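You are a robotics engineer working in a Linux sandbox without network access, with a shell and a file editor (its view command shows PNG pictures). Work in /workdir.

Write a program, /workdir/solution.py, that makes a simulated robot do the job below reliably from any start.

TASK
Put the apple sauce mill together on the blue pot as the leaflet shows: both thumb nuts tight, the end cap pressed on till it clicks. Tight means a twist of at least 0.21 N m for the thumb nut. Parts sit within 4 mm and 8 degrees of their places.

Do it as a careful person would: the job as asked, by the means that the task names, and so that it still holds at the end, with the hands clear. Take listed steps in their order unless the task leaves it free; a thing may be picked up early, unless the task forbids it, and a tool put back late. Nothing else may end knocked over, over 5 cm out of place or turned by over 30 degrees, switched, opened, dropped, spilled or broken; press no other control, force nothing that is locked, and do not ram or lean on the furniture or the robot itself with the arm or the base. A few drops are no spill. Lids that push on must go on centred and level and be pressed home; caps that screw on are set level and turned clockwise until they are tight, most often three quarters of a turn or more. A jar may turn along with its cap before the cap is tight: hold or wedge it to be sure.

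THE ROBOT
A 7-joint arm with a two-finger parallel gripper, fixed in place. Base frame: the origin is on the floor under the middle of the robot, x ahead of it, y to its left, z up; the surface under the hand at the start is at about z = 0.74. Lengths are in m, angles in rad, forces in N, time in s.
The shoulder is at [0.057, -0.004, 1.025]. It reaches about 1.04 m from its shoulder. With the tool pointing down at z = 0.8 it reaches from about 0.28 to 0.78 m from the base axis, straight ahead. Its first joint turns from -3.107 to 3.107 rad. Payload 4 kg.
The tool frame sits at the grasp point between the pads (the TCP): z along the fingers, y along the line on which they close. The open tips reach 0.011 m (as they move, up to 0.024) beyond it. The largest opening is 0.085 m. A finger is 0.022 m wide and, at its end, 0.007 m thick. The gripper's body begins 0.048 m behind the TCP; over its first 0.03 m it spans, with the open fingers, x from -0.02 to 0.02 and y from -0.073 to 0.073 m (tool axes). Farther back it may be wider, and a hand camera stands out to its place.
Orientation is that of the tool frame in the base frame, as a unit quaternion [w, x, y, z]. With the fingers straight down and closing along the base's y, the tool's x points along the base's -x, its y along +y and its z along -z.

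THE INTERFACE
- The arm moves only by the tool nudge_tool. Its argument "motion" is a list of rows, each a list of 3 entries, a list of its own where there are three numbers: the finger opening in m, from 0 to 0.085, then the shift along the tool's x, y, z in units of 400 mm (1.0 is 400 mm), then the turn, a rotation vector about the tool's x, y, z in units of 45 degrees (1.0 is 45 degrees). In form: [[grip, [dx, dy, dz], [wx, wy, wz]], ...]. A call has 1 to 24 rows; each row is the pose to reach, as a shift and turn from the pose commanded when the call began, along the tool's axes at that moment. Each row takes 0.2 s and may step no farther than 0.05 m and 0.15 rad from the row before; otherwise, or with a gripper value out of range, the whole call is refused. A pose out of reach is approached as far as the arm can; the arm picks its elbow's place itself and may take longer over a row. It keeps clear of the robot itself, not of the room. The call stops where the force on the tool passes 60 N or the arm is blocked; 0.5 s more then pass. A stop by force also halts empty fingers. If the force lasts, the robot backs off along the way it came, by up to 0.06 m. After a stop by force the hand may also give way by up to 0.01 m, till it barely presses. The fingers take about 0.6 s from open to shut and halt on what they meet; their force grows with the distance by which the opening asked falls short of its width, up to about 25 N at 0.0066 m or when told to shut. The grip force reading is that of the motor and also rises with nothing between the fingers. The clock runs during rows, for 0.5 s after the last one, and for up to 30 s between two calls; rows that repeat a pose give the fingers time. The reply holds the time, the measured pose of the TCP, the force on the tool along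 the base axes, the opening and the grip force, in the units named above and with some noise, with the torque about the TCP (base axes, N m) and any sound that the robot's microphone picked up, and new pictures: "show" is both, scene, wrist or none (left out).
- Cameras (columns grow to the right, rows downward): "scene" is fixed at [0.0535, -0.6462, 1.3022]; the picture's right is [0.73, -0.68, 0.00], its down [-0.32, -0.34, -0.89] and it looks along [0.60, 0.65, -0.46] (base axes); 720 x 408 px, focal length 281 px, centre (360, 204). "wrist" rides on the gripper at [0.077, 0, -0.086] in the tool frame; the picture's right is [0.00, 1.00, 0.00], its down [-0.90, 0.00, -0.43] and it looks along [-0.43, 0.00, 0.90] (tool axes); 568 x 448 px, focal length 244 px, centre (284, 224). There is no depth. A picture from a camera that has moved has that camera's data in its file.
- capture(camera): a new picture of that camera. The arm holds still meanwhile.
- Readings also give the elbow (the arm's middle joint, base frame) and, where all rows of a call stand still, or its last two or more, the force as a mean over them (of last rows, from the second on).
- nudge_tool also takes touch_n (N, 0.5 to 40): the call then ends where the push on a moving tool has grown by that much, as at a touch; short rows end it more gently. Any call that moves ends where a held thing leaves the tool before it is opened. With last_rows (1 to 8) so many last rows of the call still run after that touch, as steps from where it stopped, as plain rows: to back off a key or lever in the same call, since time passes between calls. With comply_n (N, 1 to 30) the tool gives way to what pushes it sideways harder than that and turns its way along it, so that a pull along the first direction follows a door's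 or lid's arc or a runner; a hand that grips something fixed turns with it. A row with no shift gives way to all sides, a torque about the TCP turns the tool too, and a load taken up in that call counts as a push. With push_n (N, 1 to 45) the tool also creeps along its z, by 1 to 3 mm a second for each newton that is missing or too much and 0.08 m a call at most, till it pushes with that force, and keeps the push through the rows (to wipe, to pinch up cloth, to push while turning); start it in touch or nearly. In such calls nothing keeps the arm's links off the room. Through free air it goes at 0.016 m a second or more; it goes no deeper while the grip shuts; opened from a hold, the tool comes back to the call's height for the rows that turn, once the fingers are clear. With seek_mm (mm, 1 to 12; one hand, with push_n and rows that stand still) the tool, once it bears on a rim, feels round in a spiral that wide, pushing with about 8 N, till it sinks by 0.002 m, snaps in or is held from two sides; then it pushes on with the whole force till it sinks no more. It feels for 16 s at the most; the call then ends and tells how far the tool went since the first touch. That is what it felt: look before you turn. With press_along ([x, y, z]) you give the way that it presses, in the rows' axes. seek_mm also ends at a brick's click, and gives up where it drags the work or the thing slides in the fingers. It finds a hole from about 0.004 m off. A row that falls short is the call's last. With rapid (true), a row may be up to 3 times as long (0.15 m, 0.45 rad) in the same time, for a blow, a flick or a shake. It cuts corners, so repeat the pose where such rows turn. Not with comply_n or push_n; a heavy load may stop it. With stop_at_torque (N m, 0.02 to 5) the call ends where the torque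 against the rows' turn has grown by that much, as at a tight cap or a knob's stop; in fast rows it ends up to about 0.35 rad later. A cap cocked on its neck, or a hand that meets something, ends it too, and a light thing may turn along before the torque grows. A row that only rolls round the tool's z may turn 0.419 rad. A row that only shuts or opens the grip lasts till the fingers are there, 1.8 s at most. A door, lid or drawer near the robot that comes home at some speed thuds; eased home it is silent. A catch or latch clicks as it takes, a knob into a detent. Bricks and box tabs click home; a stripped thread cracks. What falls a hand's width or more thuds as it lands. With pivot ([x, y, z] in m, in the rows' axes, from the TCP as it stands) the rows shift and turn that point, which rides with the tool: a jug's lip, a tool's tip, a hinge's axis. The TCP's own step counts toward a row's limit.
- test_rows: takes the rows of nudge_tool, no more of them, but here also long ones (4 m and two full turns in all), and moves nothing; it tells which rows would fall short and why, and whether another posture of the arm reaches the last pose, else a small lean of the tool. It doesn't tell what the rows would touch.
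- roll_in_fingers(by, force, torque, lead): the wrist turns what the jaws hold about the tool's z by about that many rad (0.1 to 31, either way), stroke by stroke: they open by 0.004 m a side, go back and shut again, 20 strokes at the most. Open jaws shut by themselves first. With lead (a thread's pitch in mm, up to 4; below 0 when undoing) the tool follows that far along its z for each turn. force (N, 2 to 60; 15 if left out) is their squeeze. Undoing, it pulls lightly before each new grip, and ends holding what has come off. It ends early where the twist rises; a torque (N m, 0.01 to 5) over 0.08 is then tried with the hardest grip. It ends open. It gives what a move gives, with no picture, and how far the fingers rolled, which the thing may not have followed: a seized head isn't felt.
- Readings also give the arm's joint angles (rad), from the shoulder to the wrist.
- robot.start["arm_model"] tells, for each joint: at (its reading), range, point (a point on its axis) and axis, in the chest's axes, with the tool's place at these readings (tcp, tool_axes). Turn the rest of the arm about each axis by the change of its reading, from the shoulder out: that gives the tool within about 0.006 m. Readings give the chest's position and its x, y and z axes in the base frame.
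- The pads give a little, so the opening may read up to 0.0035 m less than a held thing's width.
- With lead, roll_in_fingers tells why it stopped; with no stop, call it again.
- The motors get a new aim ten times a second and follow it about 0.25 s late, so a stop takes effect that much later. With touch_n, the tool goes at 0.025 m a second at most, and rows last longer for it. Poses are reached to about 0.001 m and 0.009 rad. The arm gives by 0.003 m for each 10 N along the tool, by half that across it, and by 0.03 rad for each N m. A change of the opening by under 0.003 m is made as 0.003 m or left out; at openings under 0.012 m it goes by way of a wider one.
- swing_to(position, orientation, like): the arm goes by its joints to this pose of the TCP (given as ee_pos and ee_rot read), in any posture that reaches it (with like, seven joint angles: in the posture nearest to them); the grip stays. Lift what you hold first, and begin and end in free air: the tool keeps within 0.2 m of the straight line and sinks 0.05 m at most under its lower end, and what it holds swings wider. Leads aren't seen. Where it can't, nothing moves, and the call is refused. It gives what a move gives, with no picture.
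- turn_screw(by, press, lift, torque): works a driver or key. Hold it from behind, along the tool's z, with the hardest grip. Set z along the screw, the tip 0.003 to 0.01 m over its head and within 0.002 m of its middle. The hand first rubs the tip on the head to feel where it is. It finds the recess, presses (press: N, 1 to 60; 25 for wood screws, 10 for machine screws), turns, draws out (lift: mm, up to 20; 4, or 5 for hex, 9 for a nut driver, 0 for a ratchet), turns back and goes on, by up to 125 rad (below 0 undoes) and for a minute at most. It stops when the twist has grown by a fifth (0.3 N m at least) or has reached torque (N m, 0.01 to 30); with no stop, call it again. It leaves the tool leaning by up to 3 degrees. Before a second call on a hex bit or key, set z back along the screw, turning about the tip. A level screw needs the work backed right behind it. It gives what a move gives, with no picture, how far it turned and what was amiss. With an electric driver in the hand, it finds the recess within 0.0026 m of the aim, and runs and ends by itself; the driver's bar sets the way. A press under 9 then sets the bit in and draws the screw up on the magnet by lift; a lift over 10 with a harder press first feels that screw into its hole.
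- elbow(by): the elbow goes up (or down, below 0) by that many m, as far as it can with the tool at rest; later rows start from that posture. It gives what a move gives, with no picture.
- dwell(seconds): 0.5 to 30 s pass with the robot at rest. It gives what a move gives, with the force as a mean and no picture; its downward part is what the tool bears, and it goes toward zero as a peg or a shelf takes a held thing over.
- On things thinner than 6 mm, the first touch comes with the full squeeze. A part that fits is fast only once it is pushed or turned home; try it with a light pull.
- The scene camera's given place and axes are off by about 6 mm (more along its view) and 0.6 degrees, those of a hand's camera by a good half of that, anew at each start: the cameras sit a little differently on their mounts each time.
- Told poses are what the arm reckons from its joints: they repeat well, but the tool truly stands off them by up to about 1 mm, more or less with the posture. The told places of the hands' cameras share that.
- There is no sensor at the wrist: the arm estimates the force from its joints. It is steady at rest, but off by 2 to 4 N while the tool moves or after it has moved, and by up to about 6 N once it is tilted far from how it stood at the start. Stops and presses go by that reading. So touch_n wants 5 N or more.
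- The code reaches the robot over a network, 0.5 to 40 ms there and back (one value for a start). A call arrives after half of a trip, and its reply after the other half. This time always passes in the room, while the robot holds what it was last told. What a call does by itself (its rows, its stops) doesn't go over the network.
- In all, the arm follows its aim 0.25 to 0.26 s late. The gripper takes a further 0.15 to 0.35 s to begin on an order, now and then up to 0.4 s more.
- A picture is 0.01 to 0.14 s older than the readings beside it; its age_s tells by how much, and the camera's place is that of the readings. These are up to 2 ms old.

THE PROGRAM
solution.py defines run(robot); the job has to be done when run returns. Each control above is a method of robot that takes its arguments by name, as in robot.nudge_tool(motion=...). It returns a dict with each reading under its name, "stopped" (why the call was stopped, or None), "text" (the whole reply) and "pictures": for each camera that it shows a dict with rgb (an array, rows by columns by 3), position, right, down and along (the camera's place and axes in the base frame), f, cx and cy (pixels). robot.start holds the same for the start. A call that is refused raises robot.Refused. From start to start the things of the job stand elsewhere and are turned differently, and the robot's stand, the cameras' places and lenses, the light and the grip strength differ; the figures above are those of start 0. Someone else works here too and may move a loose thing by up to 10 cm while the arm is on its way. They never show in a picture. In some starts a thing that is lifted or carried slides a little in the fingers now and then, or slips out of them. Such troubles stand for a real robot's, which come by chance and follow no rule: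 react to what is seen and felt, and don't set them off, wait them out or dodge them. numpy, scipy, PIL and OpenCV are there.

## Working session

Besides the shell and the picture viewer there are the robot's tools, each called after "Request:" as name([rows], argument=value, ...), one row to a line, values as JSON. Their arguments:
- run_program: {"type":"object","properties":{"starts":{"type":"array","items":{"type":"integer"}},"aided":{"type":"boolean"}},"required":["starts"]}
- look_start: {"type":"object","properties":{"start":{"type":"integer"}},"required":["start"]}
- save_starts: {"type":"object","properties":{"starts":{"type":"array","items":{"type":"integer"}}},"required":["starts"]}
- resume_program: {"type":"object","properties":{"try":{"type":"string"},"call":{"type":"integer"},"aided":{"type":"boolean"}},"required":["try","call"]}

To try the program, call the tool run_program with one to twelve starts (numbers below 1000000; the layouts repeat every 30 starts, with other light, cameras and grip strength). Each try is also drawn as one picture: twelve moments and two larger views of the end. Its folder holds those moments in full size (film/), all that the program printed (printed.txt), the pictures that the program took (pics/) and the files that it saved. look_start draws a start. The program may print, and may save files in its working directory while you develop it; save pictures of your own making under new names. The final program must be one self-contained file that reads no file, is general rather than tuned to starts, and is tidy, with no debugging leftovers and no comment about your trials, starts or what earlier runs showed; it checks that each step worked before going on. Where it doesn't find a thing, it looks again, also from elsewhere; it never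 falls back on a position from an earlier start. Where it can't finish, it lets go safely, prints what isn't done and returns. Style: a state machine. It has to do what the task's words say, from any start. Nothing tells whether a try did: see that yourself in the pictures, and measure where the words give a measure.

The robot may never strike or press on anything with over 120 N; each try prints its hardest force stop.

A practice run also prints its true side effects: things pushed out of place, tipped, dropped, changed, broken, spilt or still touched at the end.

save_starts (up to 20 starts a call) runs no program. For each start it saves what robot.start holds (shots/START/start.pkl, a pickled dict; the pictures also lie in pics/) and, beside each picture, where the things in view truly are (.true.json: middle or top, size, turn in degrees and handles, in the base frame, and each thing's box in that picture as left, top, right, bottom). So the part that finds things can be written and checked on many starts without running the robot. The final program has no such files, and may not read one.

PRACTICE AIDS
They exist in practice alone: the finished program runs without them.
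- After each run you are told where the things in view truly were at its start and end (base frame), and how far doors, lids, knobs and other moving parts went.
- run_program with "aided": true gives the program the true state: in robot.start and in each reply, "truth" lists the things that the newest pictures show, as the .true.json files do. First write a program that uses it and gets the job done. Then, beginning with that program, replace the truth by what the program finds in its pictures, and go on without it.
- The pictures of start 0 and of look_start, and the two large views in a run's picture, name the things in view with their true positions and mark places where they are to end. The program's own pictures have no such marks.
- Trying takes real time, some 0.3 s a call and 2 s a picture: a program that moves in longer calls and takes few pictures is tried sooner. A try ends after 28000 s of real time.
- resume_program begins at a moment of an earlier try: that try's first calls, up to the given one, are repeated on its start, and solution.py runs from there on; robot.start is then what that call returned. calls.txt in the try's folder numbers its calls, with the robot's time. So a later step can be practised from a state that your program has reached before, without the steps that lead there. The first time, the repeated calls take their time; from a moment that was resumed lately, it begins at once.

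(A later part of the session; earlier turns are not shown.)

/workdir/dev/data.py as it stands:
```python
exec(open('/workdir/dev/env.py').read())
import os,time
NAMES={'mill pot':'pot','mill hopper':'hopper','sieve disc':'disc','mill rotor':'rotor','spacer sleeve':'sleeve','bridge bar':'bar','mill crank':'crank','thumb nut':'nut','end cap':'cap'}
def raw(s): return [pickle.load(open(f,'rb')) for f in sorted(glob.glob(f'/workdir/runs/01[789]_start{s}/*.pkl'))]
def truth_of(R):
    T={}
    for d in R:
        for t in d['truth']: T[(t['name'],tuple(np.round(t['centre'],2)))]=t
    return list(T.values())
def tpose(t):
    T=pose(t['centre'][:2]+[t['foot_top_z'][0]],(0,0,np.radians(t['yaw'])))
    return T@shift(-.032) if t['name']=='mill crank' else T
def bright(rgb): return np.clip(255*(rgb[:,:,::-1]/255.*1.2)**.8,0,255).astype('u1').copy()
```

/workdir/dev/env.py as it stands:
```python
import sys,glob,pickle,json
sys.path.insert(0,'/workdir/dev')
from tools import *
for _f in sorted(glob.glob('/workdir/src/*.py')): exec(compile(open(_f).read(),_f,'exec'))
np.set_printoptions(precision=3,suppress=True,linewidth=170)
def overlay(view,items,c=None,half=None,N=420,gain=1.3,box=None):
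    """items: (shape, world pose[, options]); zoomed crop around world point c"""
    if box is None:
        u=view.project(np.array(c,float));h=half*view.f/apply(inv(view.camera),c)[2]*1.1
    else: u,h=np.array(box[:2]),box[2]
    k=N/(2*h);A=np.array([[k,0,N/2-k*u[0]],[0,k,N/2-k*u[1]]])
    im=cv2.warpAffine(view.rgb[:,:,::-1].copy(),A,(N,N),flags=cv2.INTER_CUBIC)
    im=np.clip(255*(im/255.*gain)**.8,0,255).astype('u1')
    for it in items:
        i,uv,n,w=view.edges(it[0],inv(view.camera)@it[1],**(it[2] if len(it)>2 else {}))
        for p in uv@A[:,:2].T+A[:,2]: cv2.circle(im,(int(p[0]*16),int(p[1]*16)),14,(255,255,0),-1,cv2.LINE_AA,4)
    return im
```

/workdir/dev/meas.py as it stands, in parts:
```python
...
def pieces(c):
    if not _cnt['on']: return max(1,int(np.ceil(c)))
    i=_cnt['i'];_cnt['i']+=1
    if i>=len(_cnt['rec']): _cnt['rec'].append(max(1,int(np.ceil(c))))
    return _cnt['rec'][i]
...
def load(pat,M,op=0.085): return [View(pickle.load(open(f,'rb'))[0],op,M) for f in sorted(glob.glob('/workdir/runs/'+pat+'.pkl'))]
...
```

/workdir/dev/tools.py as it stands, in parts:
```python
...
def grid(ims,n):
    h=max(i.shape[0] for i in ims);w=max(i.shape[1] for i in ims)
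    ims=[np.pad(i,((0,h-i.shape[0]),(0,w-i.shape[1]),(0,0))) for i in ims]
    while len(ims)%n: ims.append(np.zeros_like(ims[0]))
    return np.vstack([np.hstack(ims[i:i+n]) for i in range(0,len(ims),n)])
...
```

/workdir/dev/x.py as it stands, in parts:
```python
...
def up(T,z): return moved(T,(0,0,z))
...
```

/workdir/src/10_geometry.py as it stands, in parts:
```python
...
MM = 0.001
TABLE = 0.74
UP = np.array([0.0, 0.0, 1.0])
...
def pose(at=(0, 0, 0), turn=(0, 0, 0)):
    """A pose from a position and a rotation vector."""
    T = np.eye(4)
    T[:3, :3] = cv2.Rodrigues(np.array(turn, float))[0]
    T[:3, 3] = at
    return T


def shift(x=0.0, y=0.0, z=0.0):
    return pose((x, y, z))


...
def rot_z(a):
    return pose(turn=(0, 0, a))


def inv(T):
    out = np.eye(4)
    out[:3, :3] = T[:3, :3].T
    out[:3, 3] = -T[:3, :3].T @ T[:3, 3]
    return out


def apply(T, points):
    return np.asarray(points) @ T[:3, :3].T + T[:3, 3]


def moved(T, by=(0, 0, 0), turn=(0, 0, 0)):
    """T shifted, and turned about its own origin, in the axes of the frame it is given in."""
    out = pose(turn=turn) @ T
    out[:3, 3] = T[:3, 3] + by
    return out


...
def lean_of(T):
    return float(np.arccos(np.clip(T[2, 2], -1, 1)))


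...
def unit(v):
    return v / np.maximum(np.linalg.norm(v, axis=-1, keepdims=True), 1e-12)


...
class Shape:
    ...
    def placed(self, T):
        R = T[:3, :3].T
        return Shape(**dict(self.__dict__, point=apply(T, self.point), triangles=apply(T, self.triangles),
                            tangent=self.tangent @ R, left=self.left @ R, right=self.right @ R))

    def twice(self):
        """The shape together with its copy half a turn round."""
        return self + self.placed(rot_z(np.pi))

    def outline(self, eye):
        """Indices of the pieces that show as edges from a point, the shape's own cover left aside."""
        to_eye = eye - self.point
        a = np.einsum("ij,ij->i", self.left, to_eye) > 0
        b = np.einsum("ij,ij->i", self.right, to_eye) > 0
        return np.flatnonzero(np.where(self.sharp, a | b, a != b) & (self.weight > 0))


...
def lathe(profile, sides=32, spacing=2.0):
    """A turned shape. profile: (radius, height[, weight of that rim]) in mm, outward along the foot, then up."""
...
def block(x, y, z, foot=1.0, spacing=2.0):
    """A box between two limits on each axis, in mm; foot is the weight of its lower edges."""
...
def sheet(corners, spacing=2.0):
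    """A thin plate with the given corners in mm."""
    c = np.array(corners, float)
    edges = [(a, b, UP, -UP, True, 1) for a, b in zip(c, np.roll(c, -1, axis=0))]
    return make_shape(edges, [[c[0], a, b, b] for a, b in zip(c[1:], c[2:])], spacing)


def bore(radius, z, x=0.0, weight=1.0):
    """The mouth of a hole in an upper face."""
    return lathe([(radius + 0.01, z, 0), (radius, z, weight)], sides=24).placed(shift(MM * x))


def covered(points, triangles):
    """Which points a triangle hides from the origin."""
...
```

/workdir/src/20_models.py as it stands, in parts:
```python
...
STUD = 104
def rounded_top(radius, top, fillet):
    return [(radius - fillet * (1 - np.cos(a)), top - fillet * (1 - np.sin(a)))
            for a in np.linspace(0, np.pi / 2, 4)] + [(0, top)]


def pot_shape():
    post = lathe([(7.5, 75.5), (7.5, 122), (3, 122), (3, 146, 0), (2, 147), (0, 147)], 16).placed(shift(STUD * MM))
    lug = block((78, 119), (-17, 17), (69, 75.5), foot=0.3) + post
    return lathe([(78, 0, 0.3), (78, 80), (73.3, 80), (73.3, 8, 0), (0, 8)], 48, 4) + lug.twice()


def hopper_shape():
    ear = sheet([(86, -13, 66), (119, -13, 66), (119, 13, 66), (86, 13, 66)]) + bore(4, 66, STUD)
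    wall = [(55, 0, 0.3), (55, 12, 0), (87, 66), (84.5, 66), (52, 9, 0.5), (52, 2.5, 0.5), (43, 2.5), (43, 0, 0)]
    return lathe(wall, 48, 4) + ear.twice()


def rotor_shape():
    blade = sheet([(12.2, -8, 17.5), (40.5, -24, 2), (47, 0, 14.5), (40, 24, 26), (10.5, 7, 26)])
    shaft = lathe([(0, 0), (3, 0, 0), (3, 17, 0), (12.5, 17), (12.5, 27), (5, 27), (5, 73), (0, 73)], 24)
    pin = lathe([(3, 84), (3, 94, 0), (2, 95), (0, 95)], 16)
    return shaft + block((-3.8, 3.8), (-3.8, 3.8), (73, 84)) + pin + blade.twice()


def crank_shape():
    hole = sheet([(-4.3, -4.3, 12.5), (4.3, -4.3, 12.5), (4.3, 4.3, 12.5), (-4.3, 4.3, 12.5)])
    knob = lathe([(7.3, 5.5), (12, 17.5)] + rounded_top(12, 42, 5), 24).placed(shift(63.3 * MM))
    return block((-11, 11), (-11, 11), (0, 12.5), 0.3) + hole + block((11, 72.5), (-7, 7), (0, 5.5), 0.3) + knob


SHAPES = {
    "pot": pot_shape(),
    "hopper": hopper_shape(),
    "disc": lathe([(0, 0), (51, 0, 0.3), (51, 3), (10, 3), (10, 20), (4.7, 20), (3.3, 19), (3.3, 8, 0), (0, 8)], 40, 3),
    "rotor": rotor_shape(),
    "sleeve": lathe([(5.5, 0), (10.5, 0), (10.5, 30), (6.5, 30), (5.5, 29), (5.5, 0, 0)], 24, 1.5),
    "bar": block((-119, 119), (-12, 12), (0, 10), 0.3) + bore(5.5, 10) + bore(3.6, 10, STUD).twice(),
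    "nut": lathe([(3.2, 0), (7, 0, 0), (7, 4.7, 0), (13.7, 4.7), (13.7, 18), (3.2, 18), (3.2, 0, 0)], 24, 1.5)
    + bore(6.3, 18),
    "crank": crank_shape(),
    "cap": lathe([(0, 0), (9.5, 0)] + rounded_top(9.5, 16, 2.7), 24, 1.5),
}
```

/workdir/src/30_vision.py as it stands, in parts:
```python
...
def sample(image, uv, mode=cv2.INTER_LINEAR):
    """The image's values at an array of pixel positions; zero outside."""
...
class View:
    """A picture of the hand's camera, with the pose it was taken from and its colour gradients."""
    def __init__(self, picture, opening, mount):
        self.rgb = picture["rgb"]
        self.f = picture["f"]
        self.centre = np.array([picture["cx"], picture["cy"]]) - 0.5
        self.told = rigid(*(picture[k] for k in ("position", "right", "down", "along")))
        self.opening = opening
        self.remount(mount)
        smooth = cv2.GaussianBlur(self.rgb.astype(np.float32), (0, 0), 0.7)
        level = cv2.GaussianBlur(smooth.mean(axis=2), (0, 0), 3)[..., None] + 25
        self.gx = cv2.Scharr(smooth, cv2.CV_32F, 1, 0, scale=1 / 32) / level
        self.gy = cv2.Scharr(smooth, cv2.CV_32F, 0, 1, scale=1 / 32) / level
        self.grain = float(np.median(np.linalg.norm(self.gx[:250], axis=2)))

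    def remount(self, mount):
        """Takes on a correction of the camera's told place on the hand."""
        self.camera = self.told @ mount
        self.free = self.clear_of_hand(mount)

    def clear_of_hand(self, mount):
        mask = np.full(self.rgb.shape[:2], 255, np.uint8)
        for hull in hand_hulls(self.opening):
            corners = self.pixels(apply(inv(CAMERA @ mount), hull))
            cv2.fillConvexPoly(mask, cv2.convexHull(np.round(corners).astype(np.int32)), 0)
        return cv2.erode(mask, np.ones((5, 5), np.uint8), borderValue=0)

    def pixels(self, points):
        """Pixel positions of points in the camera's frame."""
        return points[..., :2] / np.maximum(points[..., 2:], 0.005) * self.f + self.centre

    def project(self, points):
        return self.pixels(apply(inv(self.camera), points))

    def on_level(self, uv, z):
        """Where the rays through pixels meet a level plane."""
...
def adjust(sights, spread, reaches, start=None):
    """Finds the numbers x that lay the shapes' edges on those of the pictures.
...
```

View /workdir/pics/lay.png

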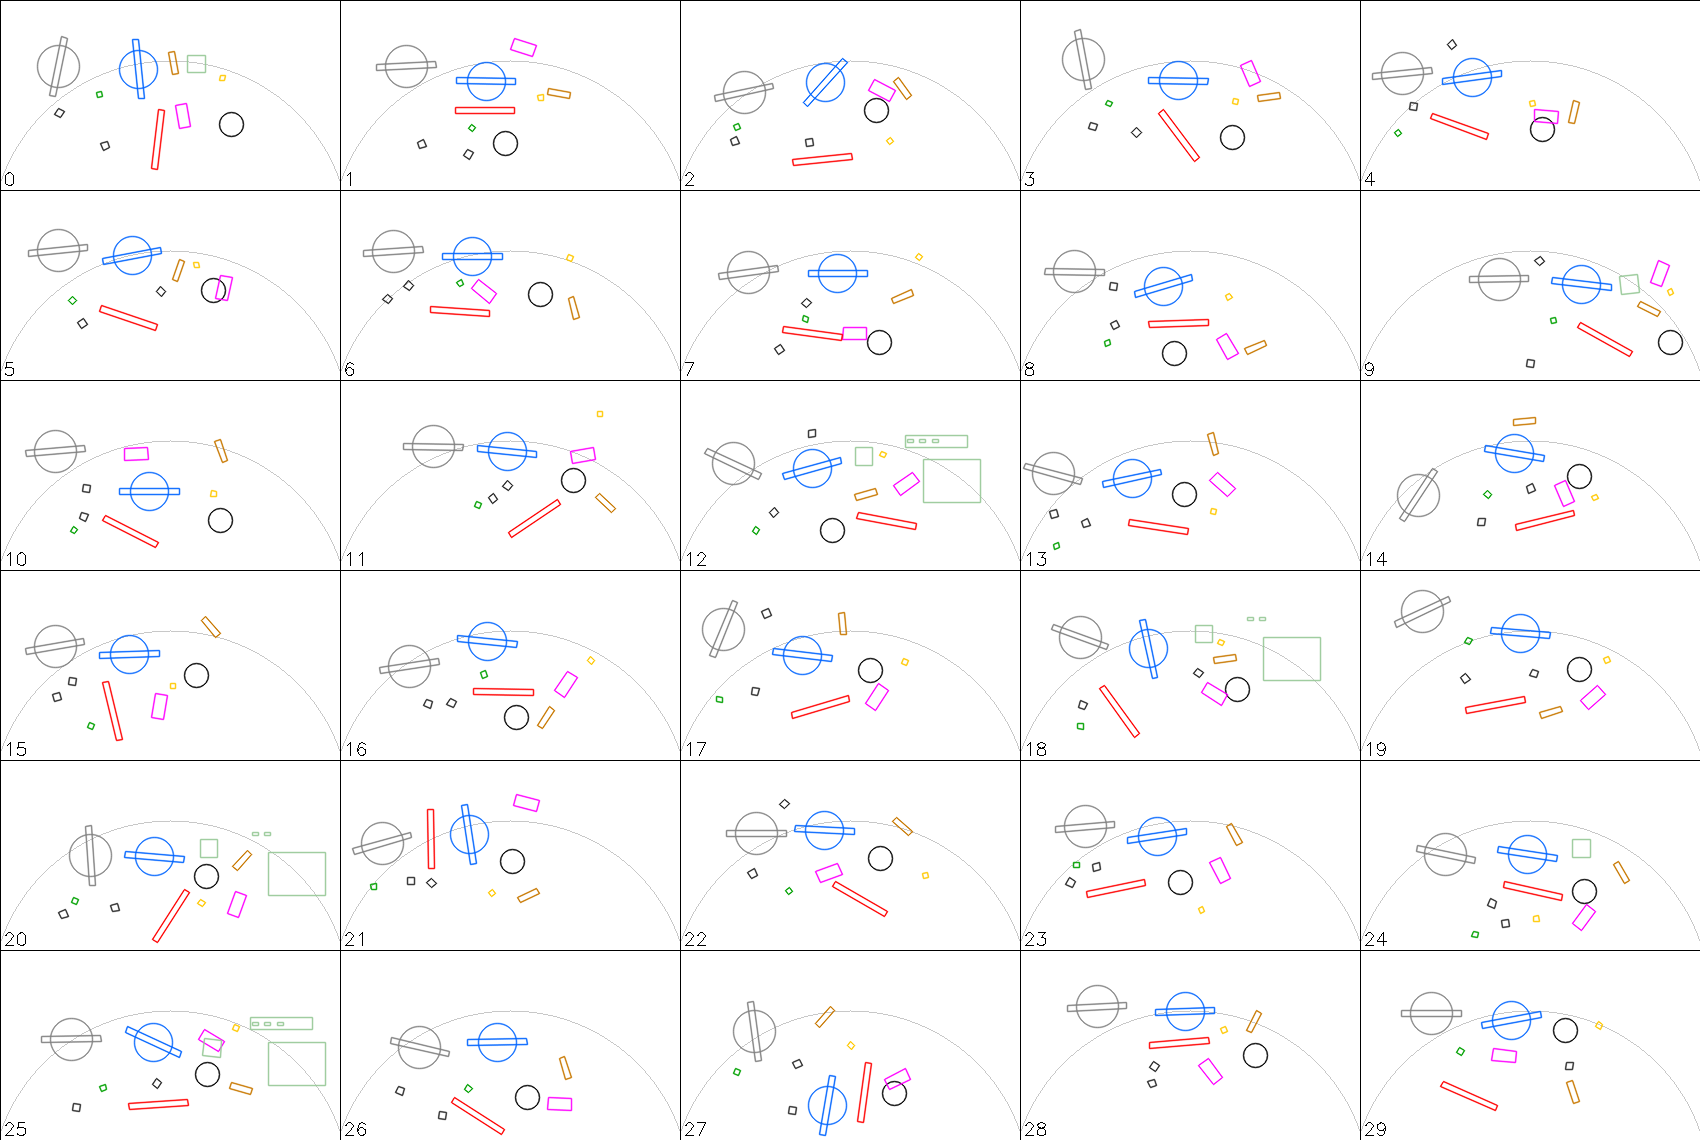

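```bash
cd /workdir && cat > /tmp/a.py <<'E'
exec(open('/workdir/dev/data.py').read())
R=raw(4);R2=raw(11)
ims=[bright(R[i]['pc']['rgb']) for i in range(5)]+[bright(R[6]['pc']['rgb'])]+[bright(R2[i]['pc']['rgb']) for i in (1,2,3)]
cv2.imwrite('pics/a.png',grid(ims,3))
for t in truth_of(R): print(t)
E
python /tmp/a.py
```

```text
{'name': 'mill pot', 'centre': [0.711, 0.232, 0.813], 'size': [0.238, 0.156, 0.147], 'yaw': 98.0, 'tilt': 0, 'foot_top_z': [0.74, 0.887]}
{'name': 'mill hopper', 'centre': [0.725, 0.511, 0.773], 'size': [0.238, 0.174, 0.066], 'yaw': -84.0, 'tilt': 0, 'foot_top_z': [0.74, 0.806]}
{'name': 'sieve disc', 'centre': [0.502, -0.049, 0.75], 'size': [0.102, 0.102, 0.02], 'yaw': -120.0, 'tilt': 0, 'foot_top_z': [0.74, 0.76]}
{'name': 'mill rotor', 'centre': [0.554, -0.065, 0.781], 'size': [0.094, 0.048, 0.095], 'yaw': 87.0, 'tilt': 38, 'foot_top_z': [0.72, 0.843]}
{'name': 'spacer sleeve', 'centre': [0.487, 0.528, 0.755], 'size': [0.022, 0.021, 0.03], 'yaw': 126.0, 'tilt': 0, 'foot_top_z': [0.74, 0.77]}
{'name': 'bridge bar', 'centre': [0.515, 0.282, 0.745], 'size': [0.238, 0.024, 0.01], 'yaw': -110.0, 'tilt': 0, 'foot_top_z': [0.74, 0.75]}
{'name': 'mill crank', 'centre': [0.571, -0.175, 0.761], 'size': [0.087, 0.024, 0.042], 'yaw': 167.0, 'tilt': 0, 'foot_top_z': [0.74, 0.782]}
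{'name': 'thumb nut', 'centre': [0.841, 0.312, 0.749], 'size': [0.028, 0.028, 0.018], 'yaw': 128.0, 'tilt': 0, 'foot_top_z': [0.74, 0.758]}
{'name': 'thumb nut', 'centre': [0.594, 0.466, 0.749], 'size': [0.028, 0.028, 0.018], 'yaw': 174.0, 'tilt': 0, 'foot_top_z': [0.74, 0.758]}
{'name': 'end cap', 'centre': [0.606, -0.01, 0.748], 'size': [0.021, 0.021, 0.016], 'yaw': 21.0, 'tilt': 0, 'foot_top_z': [0.74, 0.756]}
{'name': 'caddy deck', 'centre': [0.665, -0.358, 0.754], 'size': [0.23, 0.172, 0.029], 'yaw': -90.0, 'tilt': 0, 'foot_top_z': [0.74, 0.769]}
{'name': 'topping spoon', 'centre': [0.825, -0.29, 0.809], 'size': [0.024, 0.011, 0.122], 'yaw': -90.0, 'tilt': 0, 'foot_top_z': [0.748, 0.87]}
{'name': 'topping spoon', 'centre': [0.825, -0.24, 0.809], 'size': [0.024, 0.011, 0.122], 'yaw': -90.0, 'tilt': 0, 'foot_top_z': [0.748, 0.87]}
{'name': 'topping spoon', 'centre': [0.825, -0.34, 0.809], 'size': [0.024, 0.011, 0.122], 'yaw': -90.0, 'tilt': 0, 'foot_top_z': [0.748, 0.87]}
{'name': 'topping spoon', 'centre': [0.825, -0.19, 0.809], 'size': [0.024, 0.011, 0.122], 'yaw': -90.0, 'tilt': 0, 'foot_top_z': [0.748, 0.87]}
{'name': 'carrying handle', 'centre': [0.825, -0.396, 0.78], 'size': [0.036, 0.036, 0.064], 'yaw': -90.0, 'tilt': 0, 'foot_top_z': [0.748, 0.812]}
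{'name': 'rotor rest', 'centre': [0.765, -0.005, 0.756], 'size': [0.07, 0.07, 0.032], 'yaw': -90.0, 'tilt': 0, 'foot_top_z': [0.74, 0.772]}
{'name': 'spoon block', 'centre': [0.825, -0.295, 0.755], 'size': [0.25, 0.048, 0.03], 'yaw': -90.0, 'tilt': 0, 'foot_top_z': [0.74, 0.77]}
{'name': 'apple sauce mill leaflet', 'centre': [0.981, 0.17, 0.873], 'size': [0.42, 0.193, 0.265], 'yaw': -92.0, 'tilt': 0, 'foot_top_z': [0.74, 1.005]}
```

View /workdir/pics/a.png

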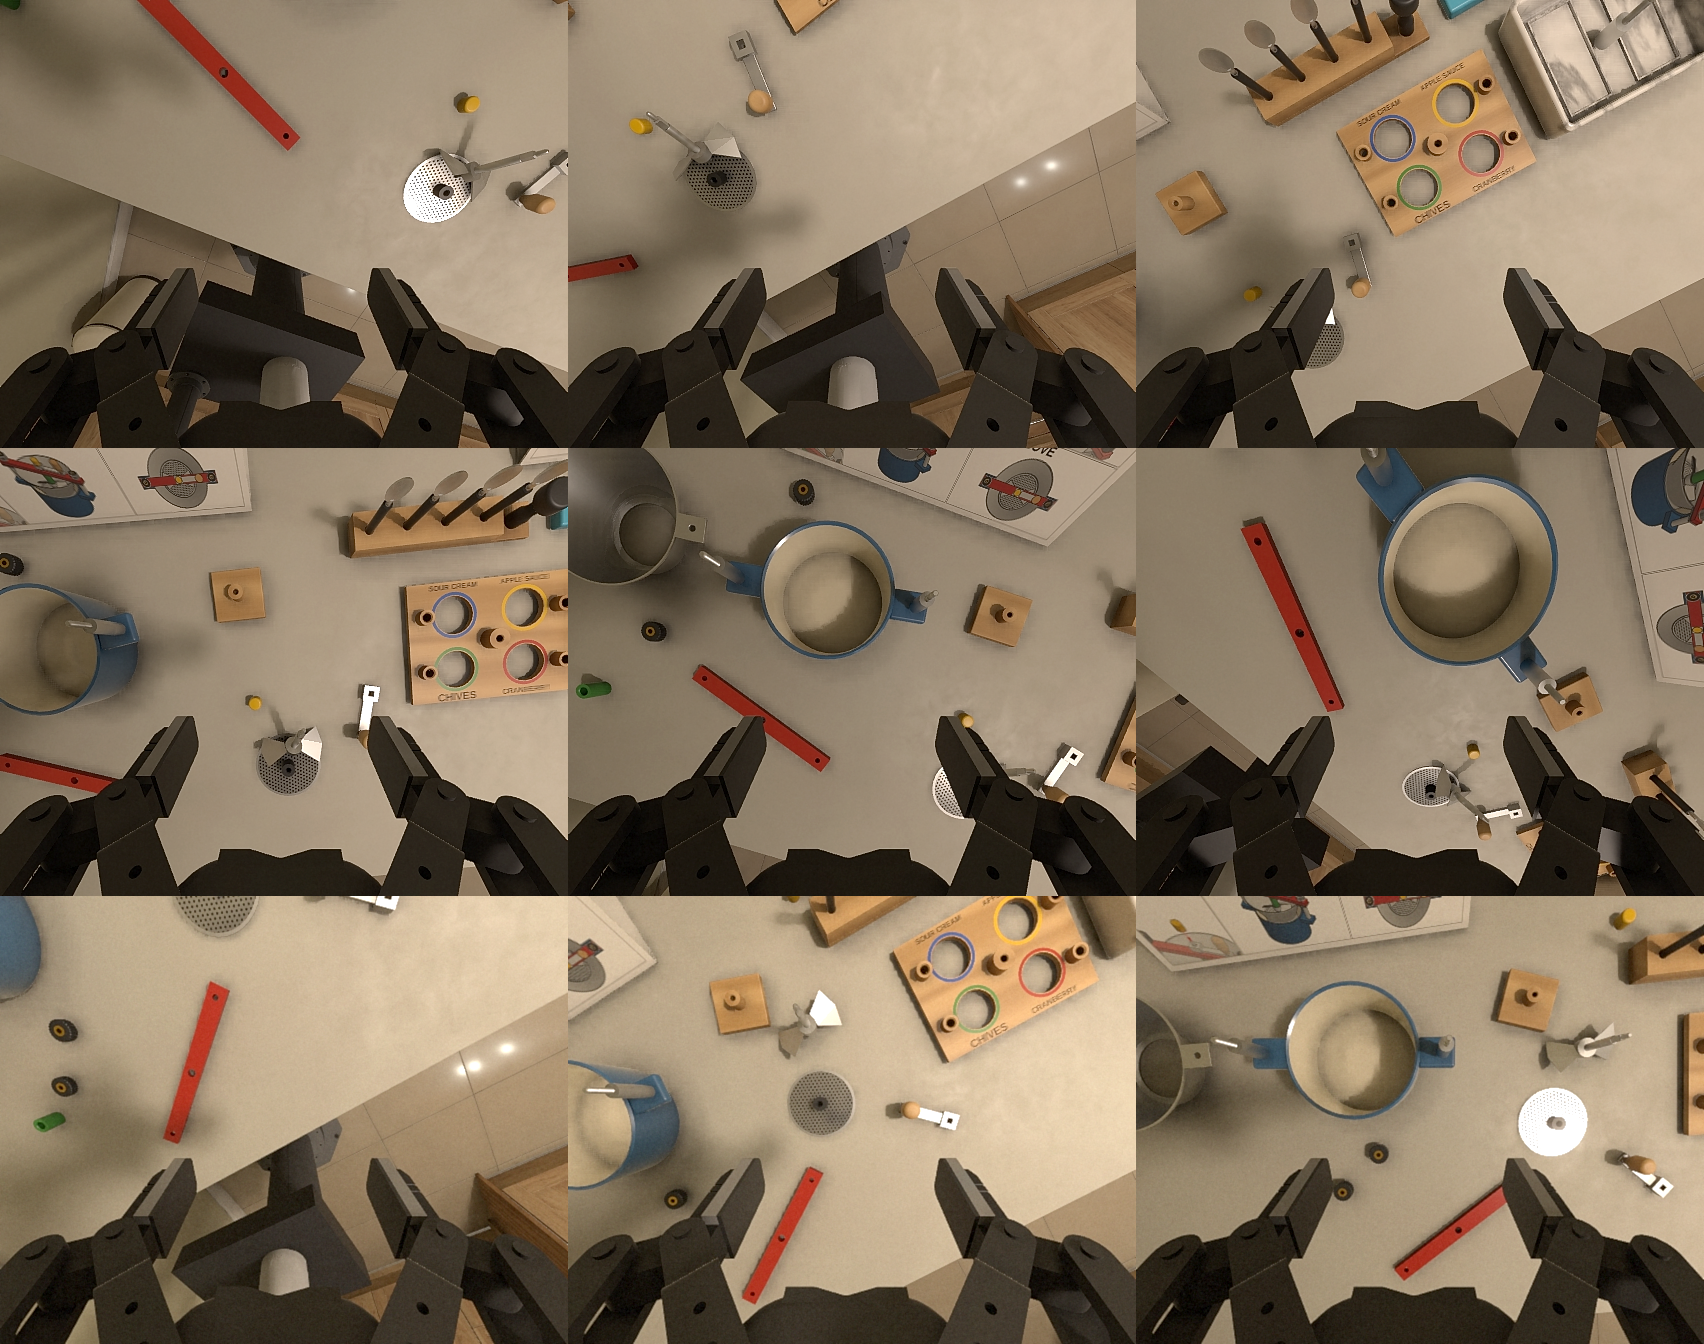

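```bash
cd /workdir && python - <<'E'
s=open('src/20_models.py').read()
i=s.index('def pot_shape')
s=s[:i]+'''def pot_shape():
    post = lathe([(7.45, 74.4), (7.45, 121.7), (2.85, 121.7), (2.85, 146, 0), (2, 147), (0, 147)], 16)
    lug = block((78, 119), (-17.7, 17.7), (70.4, 74.4), foot=0.3) + post.placed(shift(STUD * MM))
    return lathe([(77.7, 0, 0.3), (77.7, 79.3), (73, 79.3), (73, 8, 0), (0, 8)], 48, 4) + lug.twice()


def hopper_shape():
    ear = sheet([(86, -14, 66), (119, -14, 66), (119, 14, 66), (86, 14, 66)]) + bore(4, 66, STUD)
    wall = [(54, 0, 0.3), (54, 12, 0), (86.7, 66), (84.6, 66), (52.2, 9.7, 0.5), (52.2, 2.8, 0.5), (43, 2.8), (43, 0, 0)]
    return lathe(wall, 48, 4) + ear.twice()


def disc_shape():
    return lathe([(0, 0), (50.6, 0, 0.3), (50.6, 3), (10, 3), (10, 20), (4.5, 20), (3.3, 19), (3.3, 8, 0), (0, 8)], 40, 3)


def rotor_shape():
    blade = sheet([(12, -8.7, 16.8), (40.3, -24, 2.8), (47.2, 0, 14.8), (40.2, 24, 26.4), (12, 8.6, 24.9)])
    shaft = lathe([(0, 0), (2.8, 0, 0), (2.8, 15, 0), (12.5, 15), (12.5, 27), (5, 27), (5, 73), (0, 73)], 24)
    pin = lathe([(2.8, 84), (2.8, 94, 0), (2, 95), (0, 95)], 16)
    return shaft + block((-3.5, 3.5), (-3.5, 3.5), (73, 84)) + pin + blade.twice()


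def nut_shape():
    wheel = [(3.1, 0), (7, 0, 0), (7, 4.5, 0), (13.3, 4.5), (13.3, 18), (3.1, 18), (3.1, 0, 0)]
    return lathe(wheel, 24, 1.5) + bore(6.3, 18)


def crank_shape():
    hole = sheet([(-4.2, -4.2, 12.1), (4.2, -4.2, 12.1), (4.2, 4.2, 12.1), (-4.2, 4.2, 12.1)])
    knob = lathe([(7.3, 5), (11.85, 17)] + rounded_top(11.85, 42, 5), 24).placed(shift(64 * MM))
    return block((-11, 11), (-11, 11), (0, 12.1), 0.3) + hole + block((11, 72.5), (-7.8, 7.8), (0, 5), 0.3) + knob


SHAPES = {
    "pot": pot_shape(),
    "hopper": hopper_shape(),
    "disc": disc_shape(),
    "rotor": rotor_shape(),
    "sleeve": lathe([(5.6, 0), (10.4, 0), (10.4, 30), (5.6, 30), (5.6, 0, 0)], 24, 1.5),
    "bar": block((-119, 119), (-12, 12), (0, 10), 0.3) + bore(5.5, 10) + bore(3.6, 10, STUD).twice(),
    "nut": nut_shape(),
    "crank": crank_shape(),
    "cap": lathe([(0, 0), (9.3, 0)] + rounded_top(9.3, 16, 3), 24, 1.5),
}
'''
open('src/20_models.py','w').write(s)
E
cat > /tmp/a.py <<'E'
exec(open('/workdir/dev/data.py').read())
Ms=pickle.load(open('dev/Mall.pkl','rb'))
P={'pot':[(90,12,74),(-90,-12,74),(90,-12,74),(-90,12,74)],'bar':[(50,0,8),(-50,0,8)],'sleeve':[(8,0,26),(-8,0,26),(0,0,15)],'cap':[(0,0,10)],'nut':[(10,0,14),(-10,0,14),(0,10,14),(0,-10,14)],'crank':[(64,0,30)],'disc':[(30,0,3),(-30,0,3)],'rotor':[(0,0,22)],'hopper':[(75,0,50),(-75,0,50)],'rest':[(25,0,10),(-25,0,10)]}
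out={k:[] for k in P};refs=[]
for s in range(30):
    R=raw(s);tr=truth_of(R)
    mv=[t['name'] for t in tr if t['name'] in NAMES]
    if len(mv)!=10: print(s,'moved?',[(t['name'],t['centre']) for t in tr if mv.count(t['name'])>1])
    for t in tr:
        if t['name']=='mill rotor' and t['tilt']>1: print(s,t)
    rr=[]
    for d in R[:12]:
        v=View(d['pc'],.085,Ms[s]);im=cv2.GaussianBlur(v.rgb.astype('f4'),(0,0),1)+8
        ref=np.median(im[v.free>0],axis=0);rr.append(ref)
        for t in tr:
            n=NAMES.get(t['name'],'rest' if t['name']=='rotor rest' else None)
            if not n: continue
            uv=v.project(apply(tpose(t),np.array(P[n])*MM));ok=sample(v.free,uv,0)>0
            for c in np.log(sample(im,uv)[ok]/ref): out[n].append((c[0]-c[1],c[2]-c[1],c.mean()))
    rr=np.log(rr);refs.append(np.r_[np.exp(rr.mean()),(rr[:,0]-rr[:,1]).mean(),(rr[:,2]-rr[:,1]).mean(),np.ptp(rr[:,0]-rr[:,1]),np.ptp(rr[:,2]-rr[:,1]),np.ptp(rr.mean(1)),v.grain])
print(np.percentile(refs,[0,50,100],axis=0))
for k,a in out.items(): print(k,len(a),*np.percentile(a,[3,15,50,85,97],axis=0).T.round(2))
E
python /tmp/a.py
```

```text
2 {'name': 'mill rotor', 'centre': [0.658, -0.128, 0.781], 'size': [0.094, 0.048, 0.095], 'yaw': -118.0, 'tilt': 33, 'foot_top_z': [0.718, 0.844]}
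3 {'name': 'mill rotor', 'centre': [0.726, -0.241, 0.781], 'size': [0.094, 0.048, 0.095], 'yaw': -157.0, 'tilt': 32, 'foot_top_z': [0.718, 0.844]}
4 {'name': 'mill rotor', 'centre': [0.554, -0.065, 0.781], 'size': [0.094, 0.048, 0.095], 'yaw': 87.0, 'tilt': 38, 'foot_top_z': [0.72, 0.843]}
9 {'name': 'mill rotor', 'centre': [0.685, -0.52, 0.755], 'size': [0.094, 0.048, 0.095], 'yaw': -22.0, 'tilt': 105, 'foot_top_z': [0.716, 0.793]}
14 {'name': 'mill rotor', 'centre': [0.566, -0.138, 0.781], 'size': [0.094, 0.048, 0.095], 'yaw': -157.0, 'tilt': 33, 'foot_top_z': [0.718, 0.844]}
22 {'name': 'mill rotor', 'centre': [0.567, 0.084, 0.781], 'size': [0.094, 0.048, 0.095], 'yaw': 110.0, 'tilt': 32, 'foot_top_z': [0.718, 0.844]}
[[ 95.849   0.077  -0.246   0.011   0.014   0.26    0.005]
 [113.445   0.134  -0.215   0.026   0.025   0.313   0.008]
 [129.995   0.182  -0.157   0.04    0.043   0.457   0.014]]
pot 1065 [-0.51 -0.47 -0.35 -0.19 -0.07] [0.1  0.22 0.35 0.4  0.42] [-1.11 -0.93 -0.63 -0.28  0.18]
bar 456 [0.39 0.77 1.12 1.22 1.24] [-0.23 -0.2  -0.13  0.04  0.11] [-1.1  -0.91 -0.79 -0.36  0.06]
sleeve 457 [-0.72 -0.66 -0.61 -0.51 -0.38] [-0.76 -0.69 -0.62 -0.5  -0.35] [-1.78 -1.11 -0.81 -0.6  -0.48]
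cap 196 [0.13 0.16 0.19 0.21 0.23] [-1.84 -1.56 -0.93 -0.49 -0.31] [-0.63 -0.48 -0.22  0.11  0.26]
nut 1400 [-0.04 -0.02  0.02  0.13  0.17] [-0.55 -0.36 -0.03  0.05  0.09] [-1.53 -1.32 -1.14 -0.87 -0.4 ]
crank 163 [0.16 0.17 0.2  0.25 0.28] [-0.47 -0.43 -0.31 -0.25 -0.22] [-0.77 -0.61 -0.19 -0.03  0.04]
disc 409 [-0.14 -0.09 -0.03 -0.01 -0.  ] [-0.06  0.    0.06  0.13  0.21] [-0.74 -0.57 -0.21  0.63  0.82]
rotor 203 [-0.06 -0.04 -0.03 -0.01  0.02] [-0.06 -0.01  0.05  0.09  0.11] [-0.81 -0.45 -0.18  0.14  0.4 ]
hopper 210 [-0.04 -0.03 -0.01  0.    0.01] [-0.11 -0.09 -0.05  0.03  0.08] [-0.82 -0.57 -0.28 -0.14  0.08]
rest 510 [-0.01  0.15  0.18  0.2   0.25] [-0.35 -0.32 -0.26 -0.16  0.03] [-0.7  -0.29 -0.09  0.1   0.19]
```

```bash
cd /workdir && cat >> src/20_models.py <<'E'


def fibonacci_sphere(count):
    z = 1 - (2 * np.arange(count) + 1) / count
    a = np.arange(count) * np.pi * (3 - np.sqrt(5))
    return np.c_[np.sqrt(1 - z * z) * np.cos(a), np.sqrt(1 - z * z) * np.sin(a), z]


SIDES = fibonacci_sphere(150)


def thinned(points, cell):
    return points[np.unique(np.round(points / cell), axis=0, return_index=True)[1]]


class Kind:
    """What is known about a part before it is seen.

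    period: the turn about its axis after which it looks the same (0: any turn). spots: points inside it
    with the paint they show. rests: which way is up, in its own axes, in each way that it can lie.
    """

    def __init__(self, name, period, spots, rests=()):
        self.name, self.shape, self.period = name, SHAPES[name], period
        self.paints = [s[0] for s in spots]
        self.spots = MM * np.array([s[1:] for s in spots], float)
        self.middle = (self.shape.point.min(axis=0) + self.shape.point.max(axis=0)) / 2
        self.size = float(np.linalg.norm(self.shape.point - self.middle, axis=1).max())
        self.rests = [self.resting(unit(np.array(up, float))) for up in (UP, *rests)]
        self.sketches = np.array([self.sketch(side) for side in SIDES], np.float32)

    def resting(self, up):
        axis = unit(np.cross(up, UP) + [1e-9, 0, 0])
        return shift(z=-(self.shape.point @ up).min()) @ pose(turn=axis * np.arccos(up[2]))

    def sketch(self, side, count=64):
        """Evenly spread points of the edges that show from one side, and their tangents."""
        shape, eye = self.shape, self.middle + 0.3 * side
        index = shape.outline(eye)
        index = index[~covered(shape.point[index] - eye, shape.triangles - eye)]
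        seen = np.cumsum((shape.weight * shape.length)[index] * np.linalg.norm(np.cross(shape.tangent[index], side), axis=1))
        index = index[np.searchsorted(seen, (np.arange(count) + 0.5) / count * seen[-1])]
        return shape.point[index], shape.tangent[index]


def around(paint, radius, z, count=4):
    return [(paint, radius * np.cos(a), radius * np.sin(a), z) for a in np.arange(count) * 2 * np.pi / count]


KINDS = {kind.name: kind for kind in (
    Kind("pot", np.pi, [("blue", x, y, 74) for x in (90, -90) for y in (0, 12, -12)]),
    Kind("hopper", np.pi, around("steel", 85, 66, 8)),
    Kind("disc", 0, [("steel", 0, 0, 10)] + around("steel", 36, 3)),
    Kind("rotor", np.pi, [("steel", 0, 0, z) for z in (22, 50, 85)] + around("steel", 36, 17, 2),
         [(-0.271, -0.455, 0.848), (-0.074, 0.964, -0.254)]),
    Kind("sleeve", 0, [("green", 0, 0, 15)] + around("green", 8, 24)),
    Kind("bar", np.pi, [("red", x, 0, 8) for x in (20, -20, 60, -60, 92, -92)]),
    Kind("nut", 0, [("black", 0, 0, 8)] + around("black", 10, 14)),
    Kind("crank", 2 * np.pi, [("wood", 64, 0, 28), ("steel", 0, 0, 8), ("steel", 25, 0, 3)]),
    Kind("cap", 0, [("yellow", 0, 0, 9)]),
)}
E
cat > src/35_finder.py <<'E'


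# ---------------------------------------------------------------- finding parts

def ramp(value, none, full):
    return np.clip((value - none) / (full - none), 0, 1)


def paints_of(view):
    """For each paint, how well each pixel matches it; colours are taken relative to the table's."""
    image = np.log(cv2.GaussianBlur(view.rgb.astype(np.float32), (0, 0), 1) + 8)
    image -= np.median(image[view.free > 0], axis=0)
    red, blue, light = image[..., 0] - image[..., 1], image[..., 2] - image[..., 1], image.mean(axis=2)
    busy = cv2.dilate(view.tensor[..., 2], np.ones((5, 5), np.uint8))
    return {
        "red": ramp(red, 0.3, 0.55),
        "blue": ramp(blue - red, 0.25, 0.5),
        "green": ramp(-red - blue, 0.45, 0.8) * ramp(-red, 0.1, 0.3),
        "yellow": ramp(-blue, 0.35, 0.6) * ramp(red, 0, 0.08) * ramp(light, -1.1, -0.8),
        "wood": ramp(-blue, 0.1, 0.2) * ramp(red, 0.06, 0.13) * ramp(red, 0.6, 0.4),
        "black": ramp(-light, 0.45, 0.85) * ramp(np.abs(red), 0.35, 0.2),
        "steel": ramp(busy, 0.2, 0.5) * ramp(np.abs(red), 0.25, 0.12) * ramp(np.abs(blue - 0.05), 0.3, 0.2),
    }


def seen_from(view, poses):
    return (inv(view.camera) @ poses).astype(np.float32)


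def paint_rating(views, kind, poses, count=None):
    """How well the part's spots show their paints at each pose (0 to 1)."""
    total, seen = np.zeros((2, len(poses)))
    for view in views:
        C = seen_from(view, poses)
        for paint, spot in list(zip(kind.paints, kind.spots.astype(np.float32)))[:count]:
            uv = view.pixels(C[:, :3, :3] @ spot + C[:, :3, 3])
            free = sample(view.open, uv, cv2.INTER_NEAREST)
            total += sample(view.paints[paint], uv, cv2.INTER_NEAREST) * free
            seen += free
    return total / (seen + 0.2 * len(kind.paints[:count]))


def edge_rating(views, kind, poses, slack):
    """How well the pictures' edges run along the part's at each pose, give or take slack (m)."""
    total, seen = np.zeros((2, len(poses)))
    for view in views:
        C = seen_from(view, poses)
        middle = C[:, :3, :3] @ kind.middle + C[:, :3, 3]
        off = np.abs(view.pixels(middle) - view.centre) - kind.size * view.f / np.maximum(middle[:, 2:], 0.05)
        near = np.flatnonzero((off < view.centre).all(axis=1))
        if not len(near):
            continue
        C, middle = C[near], middle[near]
        back = C[:, :3, :3].transpose(0, 2, 1)
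        sketch = kind.sketches[np.argmax(-(back @ middle[..., None])[..., 0] @ SIDES.T, axis=1)]
        points, tangents = sketch[:, 0] @ back + C[:, None, :3, 3], sketch[:, 1] @ back
        du, dv = (tangents[..., i] * points[..., 2] - points[..., i] * tangents[..., 2] for i in (0, 1))
        uv = view.pixels(points)
        field = sample(view.edge_field(slack * view.f / np.median(middle[:, 2])), uv)
        free = sample(view.open, uv, cv2.INTER_NEAREST)
        along = (field[..., 0] * (dv * dv - du * du) - field[..., 1] * 2 * du * dv) / (du * du + dv * dv + 1e-12)
        total[near] += (along * free).mean(axis=1)
        seen[near] += free.mean(axis=1)
    return total / (seen + 0.7)


def rating(views, kind, poses, slack):
    paint = paint_rating(views, kind, poses)
    out = np.zeros(len(poses))
    good = np.flatnonzero(paint > 0.3)
    for i in range(0, len(good), 4000):
        part = good[i:i + 4000]
        out[part] = edge_rating(views, kind, poses[part], slack) * ramp(paint[part], 0.1, 0.7)
    return out


def best_few(kind, poses, scores, count, apart):
    """The best poses, no two of them closer than apart."""
    order = np.argsort(-scores)[:3000]
    order = order[scores[order] > 0]
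    marks = kind.spots[[0, -1] if kind.period else [0]]
    where = (poses[order, None, :3, :3] @ marks[..., None])[..., 0] + poses[order, None, :3, 3]
    chosen, left = [], np.arange(len(order))
    while len(left) and len(chosen) < count:
        chosen.append(order[left[0]])
        left = left[np.linalg.norm(where[left] - where[left[0]], axis=2).max(axis=1) > apart]
    return poses[chosen]


def freedom(kind, T):
    """Which of the three shifts and three turns are open to a part that lies like this."""
    if kind.name == "rotor" or lean_of(T) > 0.1:
        return np.ones(6)
    return np.array([1, 1, 0, 0, 0, kind.period > 0], float)


def jittered(kind, poses, step, count, random):
    x = random.normal(size=(len(poses), count, 6)) * np.array([freedom(kind, T) for T in poses])[:, None]
    x[:, 0] = 0
    out = np.repeat(poses, count, axis=0)
    x = x.reshape(-1, 6) * step
    middle = out[:, :3, :3] @ kind.middle + out[:, :3, 3]
    out[:, :3, :3] = Rotation.from_rotvec(x[:, 3:] / kind.size).as_matrix() @ out[:, :3, :3]
    out[:, :3, 3] = middle + x[:, :3] - out[:, :3, :3] @ kind.middle
    return out


def first_guesses(views, kind, rest, area, step):
    """Poses all over an area of the table at which the part's first spot shows its paint."""
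    x, y = np.meshgrid(*(np.arange(low, high, step) for low, high in area))
    cells = np.c_[x.ravel(), y.ravel(), np.full(x.size, TABLE)]
    rest = moved(rest, -apply(rest, kind.spots[0]) * [1, 1, 0])
    poses = np.tile(rest, (len(cells), 1, 1))
    poses[:, :3, 3] += cells
    cells = cells[paint_rating(views, kind, poses, 1) > 0.4]
    arm = np.linalg.norm(apply(rest, kind.shape.point)[:, :2], axis=1).mean()
    turns = pieces(2 * np.pi * arm / (1.3 * step)) if kind.period or lean_of(rest) > 0.1 else 1
    poses = np.tile([rot_z(2 * np.pi * k / turns) @ rest for k in range(turns)], (len(cells), 1, 1))
    poses[:, :3, 3] += np.repeat(cells, turns, axis=0)
    return poses


def fitted(views, kind, T, spread=0.002, free=None, reaches=(3, 2, 1.5, 1, 0.7), **options):
    """The pose near T that lays the part on the pictures' edges, and the share of its edges that are met."""
    free = freedom(kind, T) if free is None else np.array(free, float)
    spreads = free * spread / np.repeat([1, kind.size], 3)
    open_ = np.flatnonzero(free)

    def placed(x):
        full = np.zeros(6)
        full[open_] = x
        return moved(T @ pose(kind.middle), full[:3], full[3:]) @ pose(-kind.middle)

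    def sights(x):
        P = placed(x)
        return [(view, kind.shape, inv(view.camera) @ P, options) for view in views]

    x, share, _ = adjust(sights, spreads[open_], reaches)
    return placed(x), share


def search(views, kind, area, count=4):
    """The likeliest poses of a part in an area ((x from, to), (y from, to)), as (rating, pose), best first."""
    random = np.random.default_rng(0)
    step = 0.007 if kind.size > 0.03 else 0.004
    poses = np.concatenate([first_guesses(views, kind, rest, area, step) for rest in kind.rests])
    poses = best_few(kind, poses, rating(views, kind, poses, step / 2), 60, 1.5 * step)
    for scale, keep in ((0.5, 40), (0.4, 25), (0.3, 16), (0.2, 10)):
        if len(poses):
            poses = jittered(kind, poses, scale * step, 100, random)
            poses = best_few(kind, poses, rating(views, kind, poses, scale * step * 0.7), keep, step)
    found = []
    for T in poses[:count]:
        T, share = fitted(views, kind, T)
        found.append((float(rating(views, kind, T[None], 0.001)[0]), share, T))
    return sorted(found, key=lambda f: -f[0])
E
python - <<'E'
s=open('/workdir/src/30_vision.py').read()
s=s.replace('''        self.grain = float(np.median(np.linalg.norm(self.gx[:250], axis=2)))
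''','''        self.grain = float(np.median(np.linalg.norm(self.gx[:250], axis=2)))
        xx, yy, xy = ((a * b).sum(axis=2) for a, b in ((self.gx, self.gx), (self.gy, self.gy), (self.gx, self.gy)))
        self.tensor = np.dstack([xx - yy, 2 * xy, xx + yy]) / (xx + yy + (2.5 * self.grain + 0.015) ** 2)[..., None]
        self.fields = {}
        self.paints = paints_of(self)
''')
s=s.replace('''        self.free = self.clear_of_hand(mount)
''','''        self.free = self.clear_of_hand(mount)
        self.open = self.free.astype(np.float32) / 255

    def edge_field(self, blur):
        """The direction of the edges near each pixel, as cosine and sine of twice their normal's angle."""
        level = int(np.clip(np.round(2 * np.log2(max(blur, 1))), 0, 6))
        if level not in self.fields:
            blur = 2 ** (level / 2)
            field = cv2.GaussianBlur(self.tensor[..., :2] * self.open[..., None], (0, 0), blur) * (0.7 + 0.5 * blur)
            self.fields[level] = field / np.maximum(np.linalg.norm(field, axis=2, keepdims=True), 1)
        return self.fields[level]

    def hide(self, shape, T):
        """Leaves what a known thing covers out of later searches."""
        for corners in np.round(self.project(apply(T, shape.triangles))).clip(-2000, 2000).astype(np.int32):
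            cv2.fillConvexPoly(self.open, corners, 0)
''')
s=s.replace("return points[..., :2] / np.maximum(points[..., 2:], 0.005) * self.f + self.centre","return points[..., :2] * (float(self.f) / np.maximum(points[..., 2:], 0.005)) + self.centre")
s=s.replace('self.centre = np.array([picture["cx"], picture["cy"]]) - 0.5','self.centre = np.array([picture["cx"], picture["cy"]], np.float32) - 0.5')
open('/workdir/src/30_vision.py','w').write(s)
E
cat > dev/f1.py <<'E'
import time;t0=time.time()
exec(open('/workdir/dev/data.py').read())
print('load %.1f'%(time.time()-t0))
Ms=pickle.load(open('dev/Mall.pkl','rb'))
AREA=((.2,1.0),(-.7,.7))
def err(n,T,tr):
    c=apply(T,KINDS[n].middle)
    return min(np.linalg.norm((c-t['centre'])[:2]) for t in tr if NAMES.get(t['name'])==n)*1e3
for s in eval(sys.argv[1]):
    R=raw(s);tr=truth_of(R);vs=[View(d['pc'],.085,Ms[s]) for d in R[:9]]
    o=[]
    for n in ('pot','hopper','bar','sleeve','cap','nut','disc','crank','rotor'):
        t0=time.time();F=search(vs,KINDS[n],AREA)
        good=[f for f in F if err(n,f[2],tr)<5];bad=[f for f in F if err(n,f[2],tr)>=5]
        o.append('%s %s|%s %.0fs'%(n,' '.join('%.2f/%.2f'%f[:2] for f in good[:2 if n=='nut' else 1]),'%.2f/%.2f@%.0f'%(*bad[0][:2],err(n,bad[0][2],tr)) if bad else '',time.time()-t0))
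        if F and n in('pot','hopper'):
            for v in vs: v.hide(SHAPES[n],F[0][2])
    print(s,'; '.join(o),flush=True)
E
OMP_NUM_THREADS=1 python dev/f1.py '[4,9,11]'
```

```text
load 1.2
4 pot 0.73/0.69| 2s; hopper 0.50/0.60| 13s; bar 0.85/0.89|0.69/0.75@10 1s; sleeve 0.62/0.71| 0s; cap 0.78/0.67| 0s; nut 0.70/0.69 0.70/0.69| 1s; disc 0.60/0.58|0.22/0.24@268 1s; crank 0.52/0.60|0.26/0.30@6 1s; rotor 0.48/0.60|0.26/0.28@528 7s
9 pot 0.73/0.64| 2s; hopper 0.61/0.53| 10s; bar 0.83/0.82|0.72/0.71@6 1s; sleeve 0.75/0.63| 0s; cap 0.62/0.53|0.29/0.36@542 0s; nut 0.77/0.67 0.77/0.67| 1s; disc 0.62/0.68|0.41/0.34@6 1s; crank 0.50/0.53|0.37/0.19@163 0s; rotor 0.38/0.48|0.31/0.36@9 5s
11 pot 0.71/0.62| 2s; hopper 0.57/0.55| 14s; bar 0.85/0.85|0.71/0.71@13 1s; sleeve 0.72/0.71| 0s; cap 0.54/0.61|0.31/0.36@545 0s; nut 0.75/0.69 0.75/0.69| 1s; disc 0.71/0.66|0.52/0.37@6 1s; crank 0.49/0.63|0.27/0.21@193 1s; rotor 0.41/0.52|0.30/0.43@645 8s
```

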